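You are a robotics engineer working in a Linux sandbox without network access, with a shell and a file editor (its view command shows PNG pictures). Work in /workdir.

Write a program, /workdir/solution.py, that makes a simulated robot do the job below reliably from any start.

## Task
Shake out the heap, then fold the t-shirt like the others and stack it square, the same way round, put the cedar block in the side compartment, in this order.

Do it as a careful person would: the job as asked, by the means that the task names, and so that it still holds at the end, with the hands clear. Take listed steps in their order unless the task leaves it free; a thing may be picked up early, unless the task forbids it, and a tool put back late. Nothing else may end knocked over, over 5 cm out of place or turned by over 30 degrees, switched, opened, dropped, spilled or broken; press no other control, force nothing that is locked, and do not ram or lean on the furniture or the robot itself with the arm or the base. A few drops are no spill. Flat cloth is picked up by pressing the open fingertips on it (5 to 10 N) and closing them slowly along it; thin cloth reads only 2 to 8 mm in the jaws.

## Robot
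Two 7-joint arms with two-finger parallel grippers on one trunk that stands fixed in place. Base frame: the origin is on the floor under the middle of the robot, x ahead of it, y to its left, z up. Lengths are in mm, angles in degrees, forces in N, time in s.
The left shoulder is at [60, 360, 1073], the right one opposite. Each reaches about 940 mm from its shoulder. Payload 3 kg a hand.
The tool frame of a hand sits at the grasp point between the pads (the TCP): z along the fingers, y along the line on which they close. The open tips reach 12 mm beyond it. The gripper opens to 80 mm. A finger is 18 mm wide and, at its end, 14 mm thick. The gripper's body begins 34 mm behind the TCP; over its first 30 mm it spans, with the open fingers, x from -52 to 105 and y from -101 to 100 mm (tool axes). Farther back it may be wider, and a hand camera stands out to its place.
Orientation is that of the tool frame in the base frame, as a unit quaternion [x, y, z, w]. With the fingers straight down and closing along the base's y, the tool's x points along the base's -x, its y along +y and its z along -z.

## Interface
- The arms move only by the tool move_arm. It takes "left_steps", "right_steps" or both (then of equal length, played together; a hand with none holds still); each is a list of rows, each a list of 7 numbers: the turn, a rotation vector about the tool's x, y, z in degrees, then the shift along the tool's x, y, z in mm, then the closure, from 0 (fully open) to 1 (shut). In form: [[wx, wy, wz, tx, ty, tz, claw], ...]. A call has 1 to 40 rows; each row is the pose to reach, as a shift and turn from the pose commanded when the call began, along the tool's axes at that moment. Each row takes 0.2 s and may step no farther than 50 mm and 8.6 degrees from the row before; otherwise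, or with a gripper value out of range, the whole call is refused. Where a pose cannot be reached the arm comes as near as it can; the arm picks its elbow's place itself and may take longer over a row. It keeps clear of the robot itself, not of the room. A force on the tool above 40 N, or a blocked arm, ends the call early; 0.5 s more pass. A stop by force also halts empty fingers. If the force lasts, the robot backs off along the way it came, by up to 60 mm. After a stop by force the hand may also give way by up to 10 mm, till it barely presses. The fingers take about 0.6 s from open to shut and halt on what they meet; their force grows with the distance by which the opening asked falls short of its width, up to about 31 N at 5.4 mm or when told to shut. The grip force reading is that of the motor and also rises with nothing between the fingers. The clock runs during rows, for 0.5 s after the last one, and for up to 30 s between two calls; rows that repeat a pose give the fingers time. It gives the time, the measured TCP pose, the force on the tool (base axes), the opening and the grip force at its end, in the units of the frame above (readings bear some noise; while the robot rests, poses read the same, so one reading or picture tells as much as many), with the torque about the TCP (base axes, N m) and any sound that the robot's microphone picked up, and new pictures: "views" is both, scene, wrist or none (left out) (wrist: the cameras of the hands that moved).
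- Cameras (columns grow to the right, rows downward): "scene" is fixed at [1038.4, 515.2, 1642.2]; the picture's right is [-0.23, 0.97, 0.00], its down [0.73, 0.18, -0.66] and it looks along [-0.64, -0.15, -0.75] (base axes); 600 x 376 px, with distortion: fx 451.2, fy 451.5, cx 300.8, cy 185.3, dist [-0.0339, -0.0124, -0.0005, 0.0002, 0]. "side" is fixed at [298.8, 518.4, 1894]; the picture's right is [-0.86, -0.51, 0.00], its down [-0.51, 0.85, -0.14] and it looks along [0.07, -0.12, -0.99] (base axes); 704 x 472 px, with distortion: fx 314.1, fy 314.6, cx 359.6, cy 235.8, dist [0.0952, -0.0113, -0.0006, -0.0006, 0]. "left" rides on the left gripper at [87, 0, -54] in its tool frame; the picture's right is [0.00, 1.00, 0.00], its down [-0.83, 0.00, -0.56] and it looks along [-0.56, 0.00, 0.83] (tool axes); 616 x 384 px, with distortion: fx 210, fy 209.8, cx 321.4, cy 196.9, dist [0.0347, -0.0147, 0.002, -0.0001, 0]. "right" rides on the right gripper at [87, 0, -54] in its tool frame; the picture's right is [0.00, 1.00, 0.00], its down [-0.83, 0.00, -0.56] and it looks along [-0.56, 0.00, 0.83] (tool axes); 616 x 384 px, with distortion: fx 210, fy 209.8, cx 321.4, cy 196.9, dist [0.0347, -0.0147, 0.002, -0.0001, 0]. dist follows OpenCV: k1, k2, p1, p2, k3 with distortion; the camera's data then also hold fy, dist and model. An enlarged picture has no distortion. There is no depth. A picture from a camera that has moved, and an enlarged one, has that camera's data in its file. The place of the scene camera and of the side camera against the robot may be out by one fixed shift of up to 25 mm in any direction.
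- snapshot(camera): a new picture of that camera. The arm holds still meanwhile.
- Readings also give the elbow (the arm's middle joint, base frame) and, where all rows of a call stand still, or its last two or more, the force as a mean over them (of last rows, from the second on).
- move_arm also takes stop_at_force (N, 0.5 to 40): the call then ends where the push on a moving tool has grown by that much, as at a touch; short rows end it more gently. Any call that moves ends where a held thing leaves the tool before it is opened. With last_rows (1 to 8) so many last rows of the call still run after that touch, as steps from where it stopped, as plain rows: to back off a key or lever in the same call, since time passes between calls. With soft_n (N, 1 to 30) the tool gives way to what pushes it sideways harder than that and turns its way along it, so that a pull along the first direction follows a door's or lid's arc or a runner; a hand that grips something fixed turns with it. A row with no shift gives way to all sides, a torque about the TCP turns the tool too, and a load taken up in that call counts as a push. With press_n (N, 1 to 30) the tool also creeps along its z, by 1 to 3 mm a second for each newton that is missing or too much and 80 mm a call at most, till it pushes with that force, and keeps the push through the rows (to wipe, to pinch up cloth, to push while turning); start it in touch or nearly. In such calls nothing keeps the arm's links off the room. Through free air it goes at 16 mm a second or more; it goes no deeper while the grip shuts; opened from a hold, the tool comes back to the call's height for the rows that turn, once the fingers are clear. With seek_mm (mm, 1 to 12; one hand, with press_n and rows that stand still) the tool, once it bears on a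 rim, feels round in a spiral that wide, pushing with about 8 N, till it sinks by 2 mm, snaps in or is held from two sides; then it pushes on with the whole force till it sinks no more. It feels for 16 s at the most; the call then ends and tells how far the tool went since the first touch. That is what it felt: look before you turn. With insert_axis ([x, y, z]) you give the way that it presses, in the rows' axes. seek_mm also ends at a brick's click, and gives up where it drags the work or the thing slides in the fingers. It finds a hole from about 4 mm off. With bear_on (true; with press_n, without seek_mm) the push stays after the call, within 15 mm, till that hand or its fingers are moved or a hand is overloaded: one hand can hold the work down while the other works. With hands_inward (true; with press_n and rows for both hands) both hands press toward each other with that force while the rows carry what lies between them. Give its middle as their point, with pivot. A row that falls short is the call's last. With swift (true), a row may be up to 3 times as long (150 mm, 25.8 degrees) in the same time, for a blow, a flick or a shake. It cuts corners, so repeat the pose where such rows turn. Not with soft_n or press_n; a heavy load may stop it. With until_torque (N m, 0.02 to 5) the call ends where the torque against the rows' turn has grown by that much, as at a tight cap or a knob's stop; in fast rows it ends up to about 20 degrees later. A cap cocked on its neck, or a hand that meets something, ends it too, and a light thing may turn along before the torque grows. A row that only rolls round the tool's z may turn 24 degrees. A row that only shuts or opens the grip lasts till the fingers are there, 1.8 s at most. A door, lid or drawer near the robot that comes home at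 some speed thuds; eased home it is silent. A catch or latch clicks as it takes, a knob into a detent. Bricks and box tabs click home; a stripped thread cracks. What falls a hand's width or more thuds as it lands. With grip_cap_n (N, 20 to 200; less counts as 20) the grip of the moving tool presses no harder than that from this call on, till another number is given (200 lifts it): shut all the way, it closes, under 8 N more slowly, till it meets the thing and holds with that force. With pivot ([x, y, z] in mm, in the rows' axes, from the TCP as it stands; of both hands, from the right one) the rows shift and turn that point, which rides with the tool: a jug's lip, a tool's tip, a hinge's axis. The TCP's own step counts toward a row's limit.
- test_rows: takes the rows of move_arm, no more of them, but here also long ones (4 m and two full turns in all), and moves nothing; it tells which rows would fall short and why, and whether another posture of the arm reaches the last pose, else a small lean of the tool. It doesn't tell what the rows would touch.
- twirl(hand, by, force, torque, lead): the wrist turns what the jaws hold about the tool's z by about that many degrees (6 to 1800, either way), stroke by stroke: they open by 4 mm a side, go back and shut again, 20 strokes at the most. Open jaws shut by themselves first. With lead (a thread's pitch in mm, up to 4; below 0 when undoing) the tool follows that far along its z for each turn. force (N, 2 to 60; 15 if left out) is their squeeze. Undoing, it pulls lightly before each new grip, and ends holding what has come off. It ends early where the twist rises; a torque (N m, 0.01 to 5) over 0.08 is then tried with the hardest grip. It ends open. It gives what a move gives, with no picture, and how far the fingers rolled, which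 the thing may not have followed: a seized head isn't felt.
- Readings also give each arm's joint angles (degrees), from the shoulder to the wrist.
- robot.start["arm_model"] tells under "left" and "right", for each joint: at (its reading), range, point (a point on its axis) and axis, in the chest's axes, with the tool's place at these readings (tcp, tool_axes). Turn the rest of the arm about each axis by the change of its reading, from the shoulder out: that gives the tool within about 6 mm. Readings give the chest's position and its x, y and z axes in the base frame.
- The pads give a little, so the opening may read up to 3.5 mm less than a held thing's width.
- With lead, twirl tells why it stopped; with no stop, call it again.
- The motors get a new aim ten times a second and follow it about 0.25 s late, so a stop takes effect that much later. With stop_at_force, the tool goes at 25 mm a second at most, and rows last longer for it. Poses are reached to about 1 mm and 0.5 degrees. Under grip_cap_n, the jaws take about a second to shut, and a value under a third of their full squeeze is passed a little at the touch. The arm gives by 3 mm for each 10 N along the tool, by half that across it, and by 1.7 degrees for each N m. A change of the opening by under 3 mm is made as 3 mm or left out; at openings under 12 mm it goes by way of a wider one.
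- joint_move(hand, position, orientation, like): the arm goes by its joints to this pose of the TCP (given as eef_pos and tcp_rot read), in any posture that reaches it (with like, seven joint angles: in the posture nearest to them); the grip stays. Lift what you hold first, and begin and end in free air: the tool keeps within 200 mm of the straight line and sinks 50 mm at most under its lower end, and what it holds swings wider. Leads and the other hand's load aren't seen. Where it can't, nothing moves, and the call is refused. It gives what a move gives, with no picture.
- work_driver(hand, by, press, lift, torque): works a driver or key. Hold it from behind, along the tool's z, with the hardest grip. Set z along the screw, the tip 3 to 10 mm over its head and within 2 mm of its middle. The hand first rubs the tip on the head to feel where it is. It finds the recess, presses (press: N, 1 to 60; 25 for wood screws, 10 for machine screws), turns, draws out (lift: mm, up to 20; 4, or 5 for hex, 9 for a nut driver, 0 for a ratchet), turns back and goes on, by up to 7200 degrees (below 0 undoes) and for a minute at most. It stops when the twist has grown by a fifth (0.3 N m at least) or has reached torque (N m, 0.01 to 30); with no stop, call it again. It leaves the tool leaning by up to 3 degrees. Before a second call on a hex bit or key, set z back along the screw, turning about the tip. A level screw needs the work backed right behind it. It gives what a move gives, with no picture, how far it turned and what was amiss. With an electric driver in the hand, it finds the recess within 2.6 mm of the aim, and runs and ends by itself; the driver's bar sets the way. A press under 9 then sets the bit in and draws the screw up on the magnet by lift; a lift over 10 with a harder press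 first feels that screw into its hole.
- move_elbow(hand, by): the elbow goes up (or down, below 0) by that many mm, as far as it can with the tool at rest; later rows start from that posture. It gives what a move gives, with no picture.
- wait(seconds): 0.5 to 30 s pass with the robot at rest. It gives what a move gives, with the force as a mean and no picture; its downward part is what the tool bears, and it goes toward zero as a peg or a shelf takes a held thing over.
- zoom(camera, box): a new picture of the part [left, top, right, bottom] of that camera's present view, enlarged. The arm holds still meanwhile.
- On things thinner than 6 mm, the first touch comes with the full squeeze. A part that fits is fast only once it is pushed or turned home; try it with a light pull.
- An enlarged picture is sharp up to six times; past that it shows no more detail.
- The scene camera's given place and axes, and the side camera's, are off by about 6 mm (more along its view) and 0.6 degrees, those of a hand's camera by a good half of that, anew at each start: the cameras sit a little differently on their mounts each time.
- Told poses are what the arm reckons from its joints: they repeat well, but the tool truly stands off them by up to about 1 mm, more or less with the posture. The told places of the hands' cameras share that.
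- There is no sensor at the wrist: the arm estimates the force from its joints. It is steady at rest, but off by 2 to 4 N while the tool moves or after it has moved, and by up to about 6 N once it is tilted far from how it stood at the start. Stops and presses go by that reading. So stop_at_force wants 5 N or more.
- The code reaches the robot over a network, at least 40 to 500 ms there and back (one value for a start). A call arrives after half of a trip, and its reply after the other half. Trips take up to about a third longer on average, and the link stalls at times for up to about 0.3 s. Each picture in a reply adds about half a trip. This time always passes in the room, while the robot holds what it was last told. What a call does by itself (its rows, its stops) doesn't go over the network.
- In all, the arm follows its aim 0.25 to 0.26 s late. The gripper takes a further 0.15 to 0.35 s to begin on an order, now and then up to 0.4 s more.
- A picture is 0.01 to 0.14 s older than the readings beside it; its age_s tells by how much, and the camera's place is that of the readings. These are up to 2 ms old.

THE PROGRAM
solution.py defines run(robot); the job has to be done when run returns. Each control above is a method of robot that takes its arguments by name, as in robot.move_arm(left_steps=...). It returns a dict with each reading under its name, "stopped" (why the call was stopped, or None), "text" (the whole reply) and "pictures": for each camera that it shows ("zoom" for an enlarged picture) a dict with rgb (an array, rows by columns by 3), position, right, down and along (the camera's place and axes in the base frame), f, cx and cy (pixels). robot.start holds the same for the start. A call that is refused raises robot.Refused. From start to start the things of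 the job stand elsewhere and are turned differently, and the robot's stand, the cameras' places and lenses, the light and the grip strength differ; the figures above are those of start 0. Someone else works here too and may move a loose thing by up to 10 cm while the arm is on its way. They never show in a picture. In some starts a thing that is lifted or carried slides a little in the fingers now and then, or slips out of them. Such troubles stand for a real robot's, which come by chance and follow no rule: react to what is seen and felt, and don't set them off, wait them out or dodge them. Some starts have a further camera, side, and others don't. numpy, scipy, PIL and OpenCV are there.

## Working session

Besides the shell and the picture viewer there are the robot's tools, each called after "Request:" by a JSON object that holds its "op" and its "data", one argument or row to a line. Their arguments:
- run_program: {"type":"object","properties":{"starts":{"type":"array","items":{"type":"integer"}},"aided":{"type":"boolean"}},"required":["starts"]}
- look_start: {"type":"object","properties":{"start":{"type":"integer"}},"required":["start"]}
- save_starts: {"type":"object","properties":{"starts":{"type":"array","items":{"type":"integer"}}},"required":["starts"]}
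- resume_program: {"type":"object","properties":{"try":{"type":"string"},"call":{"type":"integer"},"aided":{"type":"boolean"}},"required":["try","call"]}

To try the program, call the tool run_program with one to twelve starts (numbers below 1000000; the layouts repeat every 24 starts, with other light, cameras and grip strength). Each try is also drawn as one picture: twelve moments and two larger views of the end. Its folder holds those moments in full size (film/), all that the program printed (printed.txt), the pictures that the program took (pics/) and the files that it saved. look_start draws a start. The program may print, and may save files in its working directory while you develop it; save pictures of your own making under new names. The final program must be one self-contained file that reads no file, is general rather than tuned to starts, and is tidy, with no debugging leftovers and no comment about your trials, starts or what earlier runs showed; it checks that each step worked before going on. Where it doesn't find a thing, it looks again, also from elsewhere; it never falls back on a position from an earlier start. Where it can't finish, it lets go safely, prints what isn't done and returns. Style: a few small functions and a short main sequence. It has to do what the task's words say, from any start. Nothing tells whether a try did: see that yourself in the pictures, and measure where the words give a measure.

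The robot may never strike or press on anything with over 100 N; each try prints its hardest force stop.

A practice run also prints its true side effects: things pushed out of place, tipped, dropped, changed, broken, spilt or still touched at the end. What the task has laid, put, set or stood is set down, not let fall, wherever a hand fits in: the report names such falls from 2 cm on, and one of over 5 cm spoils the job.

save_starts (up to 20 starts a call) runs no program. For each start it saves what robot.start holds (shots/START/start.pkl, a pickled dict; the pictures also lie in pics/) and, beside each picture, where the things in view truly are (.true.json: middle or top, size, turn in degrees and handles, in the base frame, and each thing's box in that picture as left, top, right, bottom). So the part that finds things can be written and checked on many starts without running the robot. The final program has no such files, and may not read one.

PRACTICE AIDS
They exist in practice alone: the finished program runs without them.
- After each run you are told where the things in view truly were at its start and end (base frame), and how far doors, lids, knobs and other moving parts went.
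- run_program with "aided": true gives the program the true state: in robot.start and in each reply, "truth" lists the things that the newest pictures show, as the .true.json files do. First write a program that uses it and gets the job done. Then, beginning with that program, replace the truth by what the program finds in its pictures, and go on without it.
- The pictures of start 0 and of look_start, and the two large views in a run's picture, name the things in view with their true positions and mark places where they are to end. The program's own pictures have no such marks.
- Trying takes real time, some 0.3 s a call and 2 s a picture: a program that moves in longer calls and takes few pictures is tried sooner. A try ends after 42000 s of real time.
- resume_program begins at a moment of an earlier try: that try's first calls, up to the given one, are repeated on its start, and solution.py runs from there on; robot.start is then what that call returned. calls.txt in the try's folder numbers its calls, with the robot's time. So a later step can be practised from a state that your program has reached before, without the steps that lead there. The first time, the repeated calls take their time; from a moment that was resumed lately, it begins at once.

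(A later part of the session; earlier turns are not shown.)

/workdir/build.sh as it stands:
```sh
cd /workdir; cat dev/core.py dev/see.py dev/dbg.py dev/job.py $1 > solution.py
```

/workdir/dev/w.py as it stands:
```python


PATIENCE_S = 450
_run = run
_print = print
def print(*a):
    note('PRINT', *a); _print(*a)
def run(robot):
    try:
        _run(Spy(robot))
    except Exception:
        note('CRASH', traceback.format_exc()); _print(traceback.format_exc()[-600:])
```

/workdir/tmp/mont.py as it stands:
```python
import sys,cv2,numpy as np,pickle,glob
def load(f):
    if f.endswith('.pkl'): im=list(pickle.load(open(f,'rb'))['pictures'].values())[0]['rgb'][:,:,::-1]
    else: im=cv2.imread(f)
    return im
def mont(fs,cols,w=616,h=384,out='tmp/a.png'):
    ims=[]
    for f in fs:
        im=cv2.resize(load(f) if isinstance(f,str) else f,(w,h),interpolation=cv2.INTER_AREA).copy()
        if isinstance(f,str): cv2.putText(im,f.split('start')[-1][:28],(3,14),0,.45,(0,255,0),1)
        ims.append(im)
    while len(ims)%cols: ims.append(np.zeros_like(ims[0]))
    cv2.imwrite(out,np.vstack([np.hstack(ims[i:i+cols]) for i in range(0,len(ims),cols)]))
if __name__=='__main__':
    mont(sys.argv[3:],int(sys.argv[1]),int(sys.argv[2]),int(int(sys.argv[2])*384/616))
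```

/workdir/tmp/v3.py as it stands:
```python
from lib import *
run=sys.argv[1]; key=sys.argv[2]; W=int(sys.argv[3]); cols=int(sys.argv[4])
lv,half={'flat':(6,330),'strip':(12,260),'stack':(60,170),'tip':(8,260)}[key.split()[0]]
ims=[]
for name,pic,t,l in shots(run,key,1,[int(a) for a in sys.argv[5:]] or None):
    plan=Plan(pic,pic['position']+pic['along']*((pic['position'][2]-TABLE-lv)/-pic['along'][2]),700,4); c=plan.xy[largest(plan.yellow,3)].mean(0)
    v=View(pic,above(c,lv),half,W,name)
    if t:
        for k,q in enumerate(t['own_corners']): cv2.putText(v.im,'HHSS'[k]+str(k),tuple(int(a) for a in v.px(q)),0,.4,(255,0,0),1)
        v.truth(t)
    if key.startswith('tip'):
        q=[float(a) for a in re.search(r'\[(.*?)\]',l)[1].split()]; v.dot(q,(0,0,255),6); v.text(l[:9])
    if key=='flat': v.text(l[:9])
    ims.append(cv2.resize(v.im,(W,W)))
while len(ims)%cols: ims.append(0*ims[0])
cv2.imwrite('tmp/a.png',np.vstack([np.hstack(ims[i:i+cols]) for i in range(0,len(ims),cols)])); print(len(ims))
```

```bash
cd /workdir; awk '/^flat/{c++} c>=1' runs/023_start195/log.txt | sed -n 1,95p | cut -c1-250 | grep -v "move_arm None" | sed 's/j\[[^]]*\]//g'
```

```text
flat 0.88 [365.8 614.9  96. ]
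  #66 zoom left [[243, 429, 729], [524, 427, 789], [561, 736, 781], [267, 710, 781]] [338 816 783] 0.87 802.0
band [18  0 -3 -2  8 13 33 48 43 32 14 -1  0 -1 -4 -5]
neck [338.8 826.6  96.9] [521.8 425.4] 179 [-204.    44.1] [41.6]
  #67 t=155.9 (3902) 6 L[263 784 934] F[-1  0 -1] o40.0  
  #68 t=158.5 (3909) joint_move R[341 397 922] F[-2  2  1] o80.0  
  #69 t=159.8 (3912) 1 R[340 398 923] F[-2  2  1] o57.9  
  #70 t=161.8 (3924) 6 L[263 785 804] F[ 0 -1  0] o40.0  R[339 450 805] F[0 2 1] o57.9  
  #71 t=167.2 (4073) 10 L[263 786 795] F[ 0 -1  6] o3.4  R[339 458 797] F[-1  1 10] o4.2  
  #72 t=172.1 (4223) 10 L[ 263  782 1217] F[-1  0  0] o3.4  R[ 337  463 1212] F[-1  0  1] o4.2  
  #73 t=176.4 (4352) 18 L[ 746  247 1220] F[-1  0  0] o3.2  R[ 509   23 1220] F[-3  4  1] o4.0  
  #74 t=178.6 (4410) 1 L[ 765  264 1220] F[-4 -3  0] o3.2  R[ 490    4 1221] F[ 2  3 -1] o4.0  stopped in row 1 (left hand): the force on the tool changed by as much as was asked; the comman
taut 326 379
  #75 t=179.4 (4430) 1 L[ 762  263 1220] F[-2 -2  1] o3.2  R[ 492    8 1220] F[ 0  3 -1] o4.0  
  #76 t=182.1 (4503) 8 L[ 762  262 1221] F[-2 -2  1] o3.2  R[ 492    8 1220] F[1 2 0] o4.0  
  #77 t=188.0 (4680) 26 L[708 316 800] F[-1 -2  3] o3.4  R[446  64 799] F[-2  2  2] o4.0  
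  #78 t=189.3 (4736) 1 L[708 316 799] F[-1 -1  1] o24.2  R[446  64 799] F[-1  2  2] o24.0  
  #79 t=191.3 (4822) 4 L[705 316 930] F[-1 -2  0] o80.0  R[440  58 928] F[ 0  1 -1] o79.8  
  #80 t=195.2 (4863) 12 L[  20 1002 1142] F[-2  0  1] o80.0  
  #81 t=197.9 (4871) joint_move R[ 588  101 1164] F[0 2 0] o79.8  
  #82 zoom right [[590, 131, 615], [645, 55, 581], [631, 229, 781], [756, 190, 785]] [757 266 784] 0.29 807.0
strip [593.5 114.   40.6] neck [226.   -0.7] -6 [[0, 0, 0, -83, -81, -78, -72], [0, 0, 0, 83, 77, 77, 80]]
  #83 t=200.2 (4879) 6 R[ 674 -400 1181] F[-2  1  0] o79.8  
  #84 t=203.3 (4888) joint_move L[ 106  960 1145] F[-2 -1  1] o80.0  
  #85 zoom left [[590, 131, 615], [645, 55, 581], [631, 229, 781], [756, 190, 785]] [757 266 784] 0.29 807.0
tray 0.132 [101.5 897.9 320. ]
site [ 342.5  530.2 -102.6] [ -1  39 141 223 263 171  22  -3  30  -1  21]
  #86 t=206.1 (4899) 1 L[ 106  960 1146] F[-2 -1  1] o80.0  
  #87 zoom left [[590, 131, 615], [645, 55, 581], [631, 229, 781], [756, 190, 785]] [757 266 784] 0.29 807.0
tray 0.133 [101.5 897.9 320. ]
  #88 t=208.3 (4907) 5 L[214 805 911] F[-1  0  0] o40.0  
  #89 t=209.7 (4911) 4 L[214 803 826] F[0 0 1] o40.0  
  #90 t=211.3 (4917) 2 L[214 804 800] F[ 0 -1  0] o40.0  
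  #91 t=212.6 (4921) 1 L[214 804 801] F[0 0 1] o8.2  
  #92 t=216.8 (4942) 18 L[311 392 802] F[-2 16 28] o8.5  
  #93 t=218.9 (4951) 1 L[310 392 802] F[0 0 0] o24.0  
  #94 t=220.9 (4957) 4 L[324 372 921] F[ 1 -2  1] o79.8  
  #95 t=221.8 (4959) 1 L[325 381 928] F[ 0 -1  0] o79.8  
  #96 t=224.2 (4966) 5 L[ 442  594 1138] F[-2  0  0] o79.8  
  #97 zoom left [[590, 131, 615], [645, 55, 581], [631, 229, 781], [756, 190, 785]] [757 266 784] 0.29 807.0
tray 0.139 [ 340.7  538.1 -101.6]
  #98 t=228.2 (4978) joint_move L[538 183 936] F[ 0 -1  1] o79.8  
  #99 t=229.5 (4982) 1 L[538 185 936] F[-1 -1  0] o67.8  
  #100 t=232.2 (4990) joint_move R[649  44 936] F[-1  1  1] o79.8  
  #101 t=233.5 (4994) 1 R[649  44 936] F[-2  1  0] o67.8  
  #102 t=235.4 (5007) 6 L[556 159 810] F[-1 -1  2] o67.8  R[629  68 811] F[-2  1  1] o67.8  
  #103 t=245.6 (5285) 12 L[560 156 798] F[ 0 -2  8] o2.2  R[629  72 798] F[-2  2  8] o1.9  
  #104 t=248.3 (5368) 1 L[560 156 799] F[-2 -1  0] o77.3  R[628  71 799] F[-3  1  2] o77.3  
  #105 t=249.2 (5390) 1 L[557 159 805] F[-2 -1  0] o77.4  R[628  69 804] F[-2  2  0] o77.4  
  #106 t=252.8 (5497) 13 L[557 153 799] F[-3 -2  3] o11.5  R[628  73 798] F[-3  1  2] o8.3  stopped in row 11 (left hand): the held thing left the tool; the commanded pose is now the measure
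  #107 t=254.2 (5539) 1 L[555 151 798] F[-5 -4  3] o4.8  R[628  73 798] F[-2  2  1] o0.0  
  #108 t=255.8 (5593) 1 R[628  73 798] F[-3  1  2] o79.4  
AGAIN the fingers caught no cloth ['    ~~~~~^^^^^^^^^^^^^^^^^^^^^^^^^^^^^^^^^^^^^^^^^^^^^^^^^^^^^^^^^^^^^^^^^^^^^^^^^^^^^^^^^^^^^^^^^^^^^^^^^^^^^^^^^^^^^^^^^^', '                                     ^^^^^^^^^^^^^^^^^^^^^^^^^^^^^^^^^^^^^^^^^^^^^^^^^^
PRINT Beginning the shirt again: the fingers caught no cloth.
  #109 t=257.7 (5657) 1 L[555 151 799] F[-1 -2  2] o23.7  
  #110 t=259.6 (5725) 4 L[550 162 926] F[-2 -2  0] o80.0  
  #111 t=260.9 (5766) 3 R[628  73 897] F[-1  3  0] o79.5  
  #112 t=263.6 (5816) joint_move R[ 677 -399 1183] F[ 0  1 -1] o79.5  
  #113 t=266.3 (5825) joint_move L[ 438  600 1137] F[-2 -1 -1] o80.0  
  #114 zoom left [[599, 120, 566], [662, 40, 550], [597, 200, 781], [724, 172, 785]] [710 249 783] 0.25 806.0
tray 0.138 [ 342.7  538.1 -101.6]
  #115 t=268.7 (5835) 5 L[314 396 911] F[-1 -1  0] o40.0  
  #116 t=270.1 (5840) 4 L[314 394 826] F[0 0 0] o40.0  
  #117 t=271.7 (5845) 2 L[313 395 801] F[ 0 -1  1] o40.0  
  #118 t=272.9 (5851) 1 L[313 395 801] F[-1  0  3] o8.3  
  #119 t=277.0 (5875) 17 L[213 804 805] F[-1 -2 -3] o7.8  
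  #120 t=278.3 (5880) 1 L[214 804 806] F[ 0 -1  1] o23.8  
  #121 t=280.2 (5887) 4 L[221 798 934] F[-1 -1  0] o79.5  
  #122 t=281.9 (5892) 5 L[ 105  957 1147] F[-3 -2  1] o79.5  
  #123 zoom left [[599, 120, 566], [662, 40, 550], [597, 200, 781], [724, 172, 785]] [710 249 783] 0.25 806.0
tray 0.131 [101.3 899.8 319.9]
  #124 t=286.1 (5907) joint_move L[ 767  216 1068] F[ 0 -1  1] o79.5  
  #125 zoom left [[599, 120, 566], [662, 40, 550], [597, 200, 781], [724, 172, 785]] [710 249 783] 0.25 806.0
tip left [745.  199.3] 32 [0.]
  #126 t=287.9 (5914) 2 L[744 199 934] F[-1 -1  1] o39.5  
  #127 t=289.7 (5936) 6 L[746 200 804] F[ 0 -1  2] o39.5  
  #128 t=293.3 (6063) 8 L[748 199 798] F[-2 -2  8] o3.7  
site [586.6 233.9 -45.8] [161  22  14   7  49  20 305]
run-up 0 0 0
  #129 t=297.1 (6159) 13 L[ 745  198 1346] F[ 0 -2  0] o3.5  
  #130 t=300.0 (6222) 8 L[ 746  198 1346] F[-1 -1  1] o3.5  
  #131 t=302.2 (6273) 8 L[ 586  233 1249] F[-1 -1  0] o3.5  
  #132 t=307.0 (6404) 20 L[830 -18 811] F[-2 -2  4] o3.5  
  #133 t=308.2 (6462) 1 L[829 -18 810] F[ 0 -2  1] o23.5  
  #134 t=310.2 (6522) 4 L[813  -9 936] F[-2 -2  1] o79.8  
```

```bash
cd /workdir; python3 tmp/v3.py 023 strip 380 5 | tail -1; cp tmp/a.png tmp/b.png; cat tmp/ps.py | head -30; cat tmp/pm.py
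```

```text
10
import sys,os; sys.path[:0]=['/workdir','/workdir/tmp']
from pm import *
import __main__
ims=[]
for spec in sys.argv[1:]:
    b=bench_of(spec); im=np.ascontiguousarray(b.rgb[::-1,::-1,::-1].swapaxes(0,1)); im=cv2.resize(im,None,fx=2,fy=2)
    px=lambda q:np.int32(((b.plan.xy[-1,-1]-np.array(q)[...,:2])/2)[...,::-1])
    for f,lv,col in((b.inland,0,(255,255,255)),(b.clear,0,(0,0,255))):
        m=cv2.resize(np.uint8(f>lv)[::-1,::-1].T.copy(),None,fx=2,fy=2); cv2.drawContours(im,cv2.findContours(m,cv2.RETR_LIST,cv2.CHAIN_APPROX_NONE)[0],-1,col,1)
    print(spec,'home',b.home,'pile',b.pile(b.home)); S.note=lambda *a:print('   ',*a)
    def box(s,a,c,col): cv2.polylines(im,[px(places(s,[(a[0],c[0]),(a[0],c[1]),(a[1],c[1]),(a[1],c[0])]))],True,col,1); cv2.circle(im,px(s),3,col,-1); cv2.line(im,px(s),px(place(s,80)),col,1)
    strip=plan_strip(b); tray=best_sites(lambda t:tray_margins(b,t,strip))[0]
    box(strip,*STRIP_AREA,(0,255,255)); box(tray,*TRAY_AREA,(0,255,0)); box(b.pile(tray),(-114,114),(-94,94),(255,0,255))
    print('    strip',np.int32(strip),'pile',np.int32(b.pile(tray)))
    for h in HANDS: cv2.circle(im,px(SHOULDER[h]),6,(255,0,0),-1); cv2.circle(im,px(SHOULDER[h]),450,(255,0,0),1)
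    im=im[60:600,100:900].copy(); cv2.putText(im,spec,(5,15),0,.6,(0,255,0),2); ims.append(im)
while len(ims)%2: ims.append(0*ims[0])
cv2.imwrite('/workdir/tmp/a.png',np.vstack([np.hstack(ims[i:i+2]) for i in range(0,len(ims),2)]))
import sys,os; sys.path[:0]=['/workdir','/workdir/tmp']
os.chdir('/workdir/tmp/w')
from fake import *
import glob
import solution as S
from solution import *
from builtins import print
def pics(d):
    return [list(pickle.load(open(f,'rb'))['pictures'].values())[0] for f in sorted(glob.glob(d+'/[0-9][0-9][0-9]_*.pkl'))[:9]]
class F(Fake):
    def __init__(s,n,d):
        Fake.__init__(s,pickle.load(open(f'/workdir/shots/{n%24}/start.pkl','rb')),None); s.q=pics(d)
    def nxt(s): return s.q.pop(0) if len(s.q)>1 else s.q[0]
    def snapshot(s,camera): return dict(pictures={camera:s.nxt()})
    def zoom(s,camera,box): return dict(pictures={'zoom':s.nxt()})
    def move_arm(s,**k):
        r=Fake.move_arm(s,**k); r['stopped']=None; return r
def bench_of(spec):
    run,n=spec.split(':'); f=f'/workdir/tmp/b_{run}_{n}.pkl'
    if os.path.exists(f): return pickle.load(open(f,'rb'))
    S.note=lambda *a:None
    b=Bench(Arms(F(int(n),f'/workdir/runs/{run}_start{n}')),0)
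    rgb=np.zeros(b.plan.rgb.shape,np.uint8); best=np.full(rgb.shape[:2],1e9)
    for p,pic in zip(b.plans,b.pictures):
        dd=np.where(p.seen,norm(p.xy-pic['position'][:2]),1e9); m=dd<best; rgb[m]=p.rgb[m]; best[m]=dd[m]
    b.rgb=rgb; b.arms=b.plans=b.pictures=None
    for k in('rgb','tint','yellow','red','wood','seen'): setattr(b.plan,k,None)
    pickle.dump(b,open(f,'wb')); return b
if __name__=='__main__':
  ims=[]
  for spec in sys.argv[1:]:
    b=bench_of(spec); im=np.ascontiguousarray(b.rgb[::-1,::-1,::-1].swapaxes(0,1)); im=cv2.resize(im,None,fx=2,fy=2)
    px=lambda q:np.int32(((b.plan.xy[-1,-1]-np.array(q)[...,:2])/2)[...,::-1])
    for f,lv,col in((b.inland,0,(255,255,255)),(b.clear,0,(0,0,255))):
        m=cv2.resize(np.uint8(f>lv)[::-1,::-1].T.copy(),None,fx=2,fy=2); cv2.drawContours(im,cv2.findContours(m,cv2.RETR_LIST,cv2.CHAIN_APPROX_NONE)[0],-1,col,1)
    print(spec); S.note=lambda *a:print('   ',*a)
    def box(s,a,c,col): cv2.polylines(im,[px(places(s,[(a[0],c[0]),(a[0],c[1]),(a[1],c[1]),(a[1],c[0])]))],True,col,1); cv2.circle(im,px(s),4,col,-1)
    for h,t,run,col in(('left','right',350,(255,0,0)),('right','right',350,(0,255,0)),('right','left',330,(255,255,255))):
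        s=plan_trail(b,h,t,run); box(s,(0,run),(-70,70),col); cv2.line(im,px(s),px(plan_run_up(b,h,s)),col,2)
    for h in HANDS: cv2.line(im,px(SHOULDER[h]),px(b.rest[h]),(0,255,255),2)
    im=im[60:520,100:900].copy(); cv2.putText(im,spec,(5,15),0,.6,(0,255,0),2); ims.append(im)
  while len(ims)%2: ims.append(0*ims[0])
  cv2.imwrite('/workdir/tmp/a.png',np.vstack([np.hstack(ims[i:i+2]) for i in range(0,len(ims),2)]))
```

View /workdir/tmp/b.png

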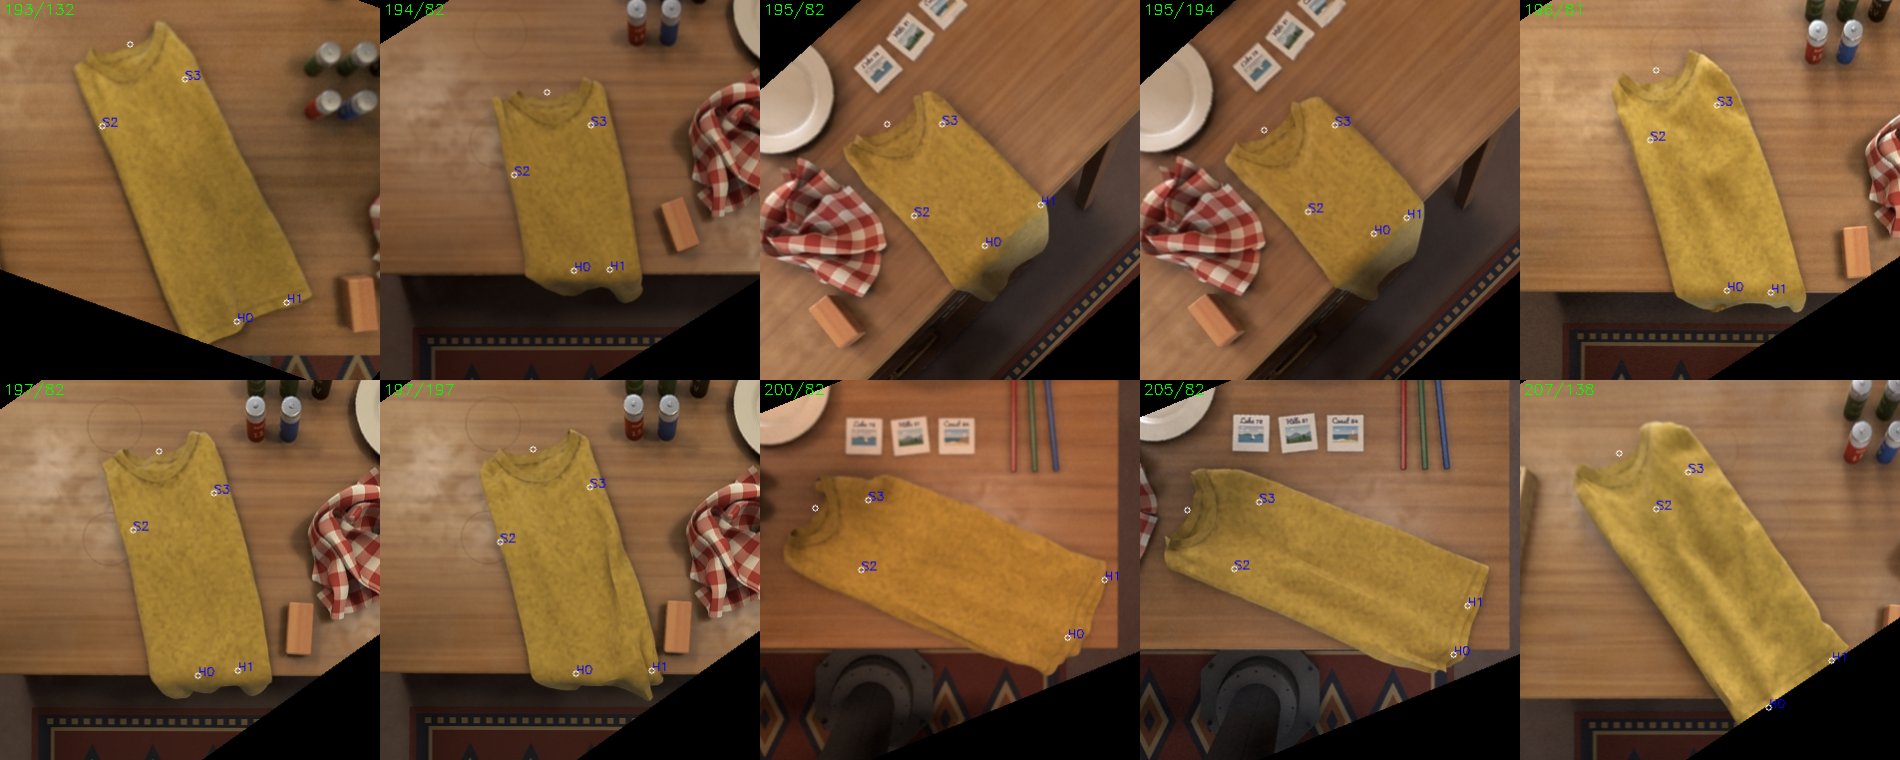

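```bash
cd /workdir; sh build.sh dev/w.py; grep -n "^site" runs/023_start195/log.txt | head -7; python3 tmp/ps.py 023:192 023:195 023:194 023:197 2>&1 | tail -20; cp tmp/a.png tmp/b.png; python3 tmp/pm.py 023:192 023:195 023:203 023:204 2>&1 | tail -32
```

```text
18:site [627.7 135.2  43.4 332.8 523.7 -99.1] [  5 -14  70 119 209 230  46 190 123   0  33 136 220 264 137  33  -4  11  -4  25]
25:site [586.6 233.9 -45.8] [161  22  14   7  49  20 305]
44:site [748.1 154.5 -66.6] [ 41  54  59  35  92  85 498 196]
60:site [355.7 672.6 -11.8] [159  23  47  29 172 100 239]
81:site [ 564.8  613.8 -173.6] [ 60 -28  61   0  22  91 206 -12 -11]
129:site [ 342.5  530.2 -102.6] [ -1  39 141 223 263 171  22  -3  30  -1  21]
182:site [586.6 233.9 -45.8] [161  22  14   7  49  20 305]
023:192 home [ 87.2 881.6 321. ] pile [ 60.6 894.1 413.1]
    site [ 658.6  110.1   44.9  379.8  496.1 -101.7] [  3 -20  36  86 262 231  22 206 120  22  14   8   4 254 144  22  35  25  10  39]
    site [ 380.3  496.5 -101.8] [ 22  14   8   4 254 146  22  36  26  10  38]
    strip [658 110  44] pile [379 525  -9]
023:195 home [101.5 897.9 320. ] pile [ 73.5 910.9 411.3]
    site [627.7 135.2  43.4 332.8 523.7 -99.1] [  5 -14  70 119 209 230  46 190 123   0  33 136 220 264 137  33  -4  11  -4  25]
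    site [ 342.5  530.2 -102.6] [ -1  39 141 223 282 171  22  -3  30  -1  21]
    strip [627 135  43] pile [341 561 -11]
023:194 home [811.4 623.6 262.5] pile [805.2 653.9 354.6]
    site [681.4  33.3  13.7 671.6 347.3 233.3] [  9 -11  87   0 235 187 129  29 161  10 135 235 169  26  11 122 240 171  -1  51]
    site [ 672.5  347.4 -126.7] [ 10 135 234 169  25  13 122 239 171  -2  51]
    strip [681  33  13] pile [681 376 -34]
023:197 home [780.8 636.2 281. ] pile [763.9 662.7 373.2]
    site [ 680.2   86.8   15.9  619.9  390.7 -122.5] [  2   9 184  23 267 215  89  21 165  11 132 250 198  23  12  80 235 224  -3  49]
    site [ 621.3  390.9 -122.7] [ 11 131 250 198  23  16  79 236 222  -3  49]
    strip [680  86  15] pile [627 421 -30]
023:192
    site [572.3 174.4 -17.5] [165 -15  -2  -2   1 -14 309]
    run-up 20 150 13
    site [626.6 206.6 -45. ] [ 99   6  -3   4  39  -3 367 104]
    run-up 0 0 0
    site [724.3 155.8 -64.4] [ 59  64  80  64  55  69 475 195]
    run-up 0 100 10
023:195
    site [586.6 233.9 -45.8] [161  22  14   7  49  20 305]
    run-up 0 0 0
    site [586.3 233.7 -45.6] [107  36  14   7  48  21 321 105]
    run-up 0 0 0
    site [748.1 154.5 -66.6] [ 41  54  59  35  92  85 498 196]
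    run-up 20 150 13
023:203
    site [642.9 101.  -93.8] [258  53  99  57  88  68 128]
    run-up 0 150 15
    site [592.8  74.3 -59.1] [213 155 128  61  72 137  71 115]
    run-up 40 150 11
    site [656.   45.9 -83.9] [179 256 107  80 111 255 104 205]
    run-up 40 150 11
023:204
    site [628.4 114.7 -90.1] [239  57 100  54 114 132 141]
    run-up 0 150 15
    site [661.5  88.1 -85.4] [150 243  85  63 155 234  68 125]
    run-up -60 150 6
    site [662.   46.4 -85.9] [174 250 104  84 152 274 109 216]
    run-up 40 150 11
```

View /workdir/tmp/b.png

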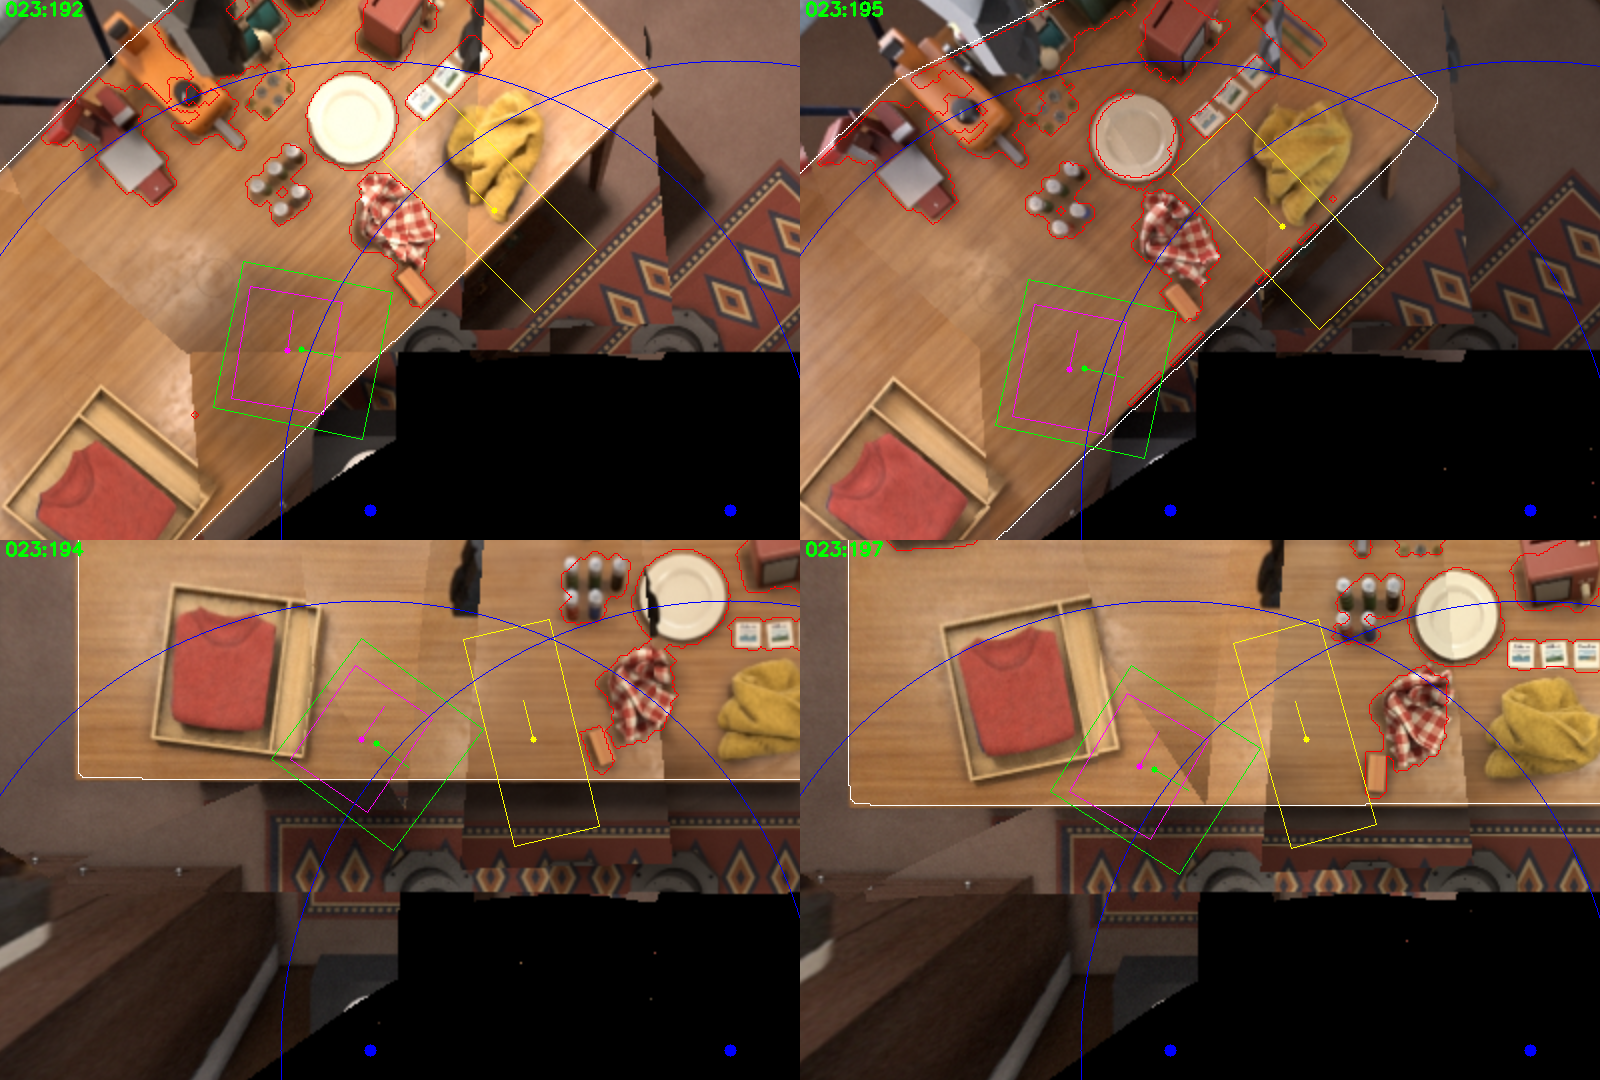

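View /workdir/tmp/a.png

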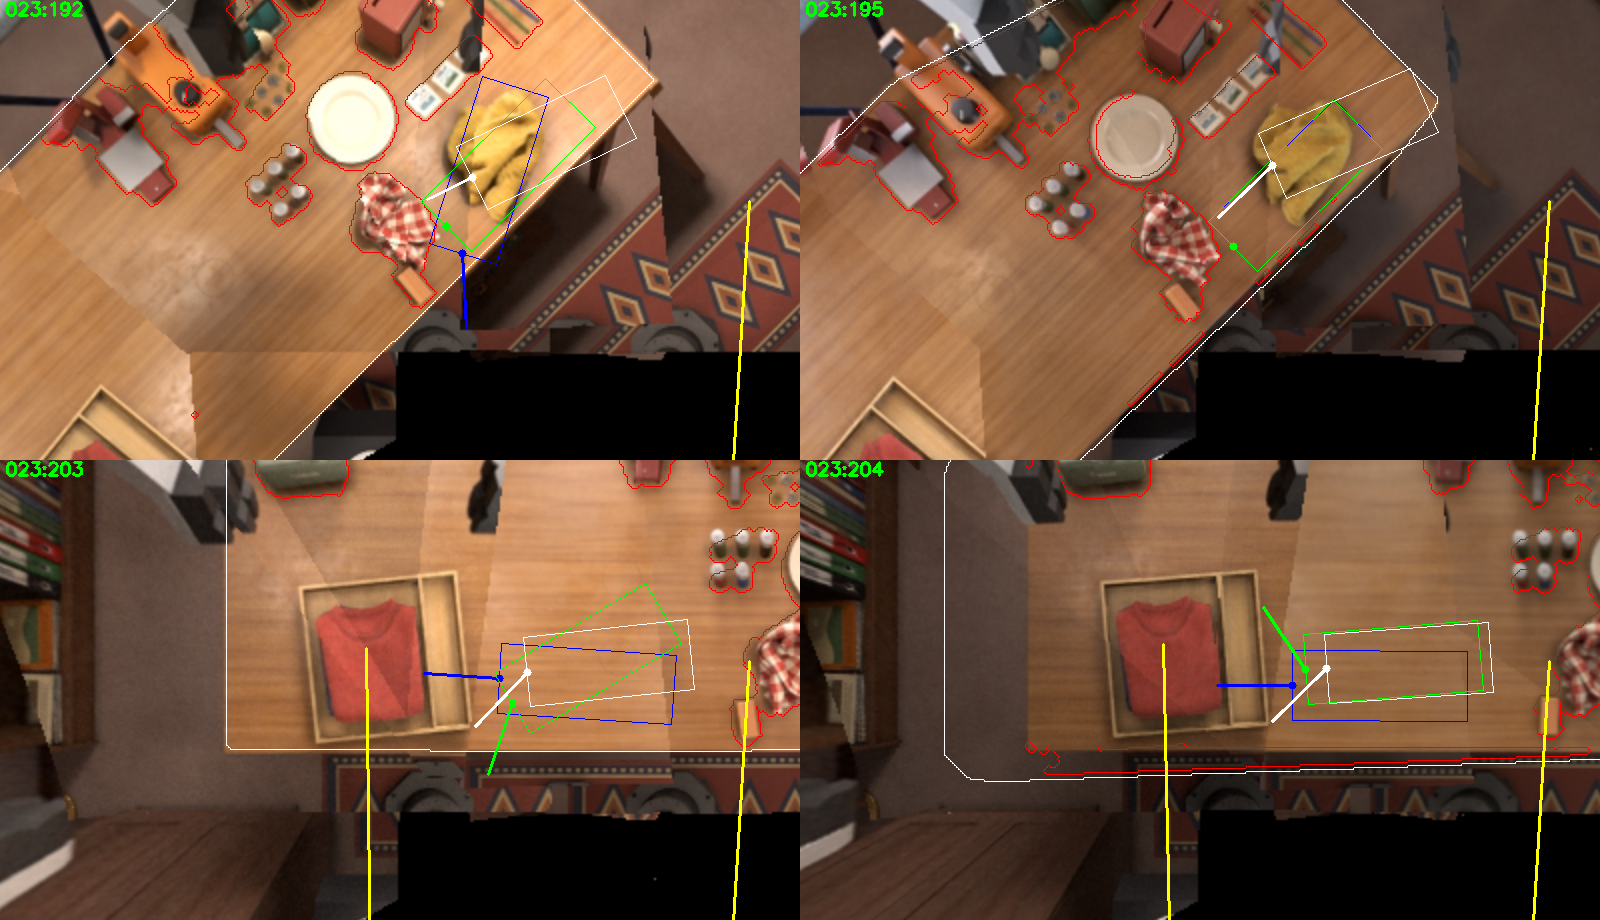

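```bash
cd /workdir; grep -E " t=|^(tip|taut|flat|strip|site)" runs/023_start197/log.txt | awk '{ if ($2 ~ /^t=/) {t=substr($2,3); r=$3; gsub(/[()]/,"",r); printf "%s dt=%.1f real=%d n=%s %s\n",$1,t-p,r-q,$4,substr($5,1,1); p=t; q=r} else print "   "$1}' | sed -n 1,125p | paste - - - - | column -t -s$'\t' | cut -c1-170
```

```text
bash: column: command not found
```

```bash
cd /workdir; cat tmp/o1.py | head -30; cat tmp/fake.py | head -60; ls tmp/*.py | tr '\n' ' '
```

```text
import sys; sys.path[:0]=['dev','tmp']
exec(open("/workdir/dev/core.py").read())
import pickle,glob,json
#
from mont import mont
# table frame per class: origin, angle of v axis
LS={'A':([1,19,6],(360,-340),(-360,-340)),'B':([8,13,21],(60,-340),(-660,-340)),'C':([5,9,17,18],(310,-490),(-410,-490)),'D':([14],(360,-440),(-360,-440)),
'E':([4,7,10,16,22],(410,-490),(-310,-490)),'F':([2,23],(360,-540),(-360,-540)),'G':([11,12],(660,-440),(-60,-440)),'H':([15,20],(460,-440),(-260,-440)),'I':([0,3],(301,-155),(-161,-706))}
def frame(n):
    for k,(ns,L,R) in LS.items():
        if n%24 in ns:
            L=np.array(L[::-1],float);R=np.array(R[::-1],float)
            a=90-heading(L-R)   # heading of v in the base frame
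            ax=np.array([way(a),way(a+90)])
            o=SHOULDER['left'][:2]-L@ax
            return k,o,a,ax
if __name__=='__main__':
    ims=[]
    for n in (1,8,5,2,0,11):
        s=pickle.load(open(f'shots/{n}/start.pkl','rb')); k,o,a,ax=frame(n)
        c=above(o+np.array([250,50])@ax,0)
        out=None
        for cam in ('side','scene'):
            p=Plan(s['pictures'][cam],c,(1800,900),3,a+90)
            if out is None: out=p.rgb*p.seen[...,None]; seen=p.seen
            else: out[~seen&p.seen]=p.rgb[~seen&p.seen]
        out=np.ascontiguousarray(out[...,::-1].astype(np.uint8))
        for h,col in(('left',(255,255,0)),('right',(0,255,0))):
            for r in(865,915): cv2.circle(out,tuple(int(x) for x in p.cells(SHOULDER[h][:2])),int(r/3),col,1)
        cv2.putText(out,f'{k} {n}',(5,20),0,.6,(255,255,255),2)
import numpy as np,pickle,sys,os
from scipy.spatial.transform import Rotation as Rot
class Fake:
    class Refused(Exception): pass
    def __init__(s,start,pics):
        s.start=start; s.st=dict(start); s.pics=pics; s.t=0
    def move_arm(s,**k):
        for h in('left','right'):
            rows=k.get(h+'_steps')
            if not rows: continue
            assert len(rows)<=40
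            m=3 if k.get('swift') else 1
            P=np.vstack([np.zeros(7),rows]); Q=Rot.from_rotvec(P[:,:3],degrees=True)
            assert np.linalg.norm(np.diff(P[:,3:6],axis=0),axis=1).max()<=50*m,'step'
            assert np.degrees((Q[:-1].inv()*Q[1:]).magnitude()).max()<=8.6*m,'turn'
            R=Rot.from_quat(s.st[h+'_tcp_rot']); p=np.array(s.st[h+'_eef_pos'])+R.apply(P[-1,3:6])
            sg=1 if h=='left' else -1
            # follow the roll of the last joint
            az=lambda p:np.degrees(np.arctan2(p[1]-360*sg,p[0]-60))
            dq=(Q[:-1].inv()*Q[1:]).as_rotvec(degrees=True)[:,2].sum()
            j=list(s.st[h+'_joint angles']); j[6]+=sg*(-dq-(az(p)-az(s.st[h+'_eef_pos']))); s.st[h+'_joint angles']=j
            s.st[h+'_eef_pos']=p.tolist(); s.st[h+'_tcp_rot']=(R*Q[-1]).as_quat().tolist(); n=len(rows)
            s.st[h+'_opening']=max(80*(1-P[-1,6]),3)
        s.t+=n*.2+.7; s.st['time']=round(s.t,1); s.st['text']=''; s.st['pictures']={}
        return dict(s.st)
    def snapshot(s,camera): return dict(pictures={camera:s.pics['pictures']['left']},truth=s.pics['truth'])
    def zoom(s,camera,box): return dict(pictures={'zoom':s.pics['pictures']['left']},truth=s.pics['truth'])
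    def joint_move(s,hand,position,orientation,like):
        s.st[hand+'_eef_pos']=position; s.st[hand+'_tcp_rot']=orientation; s.st[hand+'_joint angles']=list(like); s.t+=2; s.st['time']=s.t; s.st['text']=''; s.st['pictures']={}
        return dict(s.st)
tmp/ar.py tmp/bn.py tmp/c1.py tmp/cap.py tmp/ch.py tmp/ch2.py tmp/cl.py tmp/crop.py tmp/ed.py tmp/ed19.py tmp/ed20.py tmp/fake.py tmp/fin.py tmp/fk2.py tmp/fk49.py tmp/fp.py tmp/h2.py tmp/h3.py tmp/hg.py tmp/hp.py tmp/hs.py tmp/k1.py tmp/lib.py tmp/ln.py tmp/lt.py tmp/mont.py tmp/np.py tmp/o1.py tmp/p1.py tmp/pl.py tmp/pm.py tmp/pn.py tmp/ps.py tmp/q1.py tmp/q2.py tmp/q3.py tmp/q4.py tmp/s1.py tmp/s2.py tmp/s3.py tmp/s4.py tmp/s5.py tmp/sc.py tmp/sc2.py tmp/tb.py tmp/tips.py tmp/tp.py tmp/tr.py tmp/v1.py tmp/v2.py tmp/v3.py tmp/v4.py tmp/v5.py tmp/zs.py 
```

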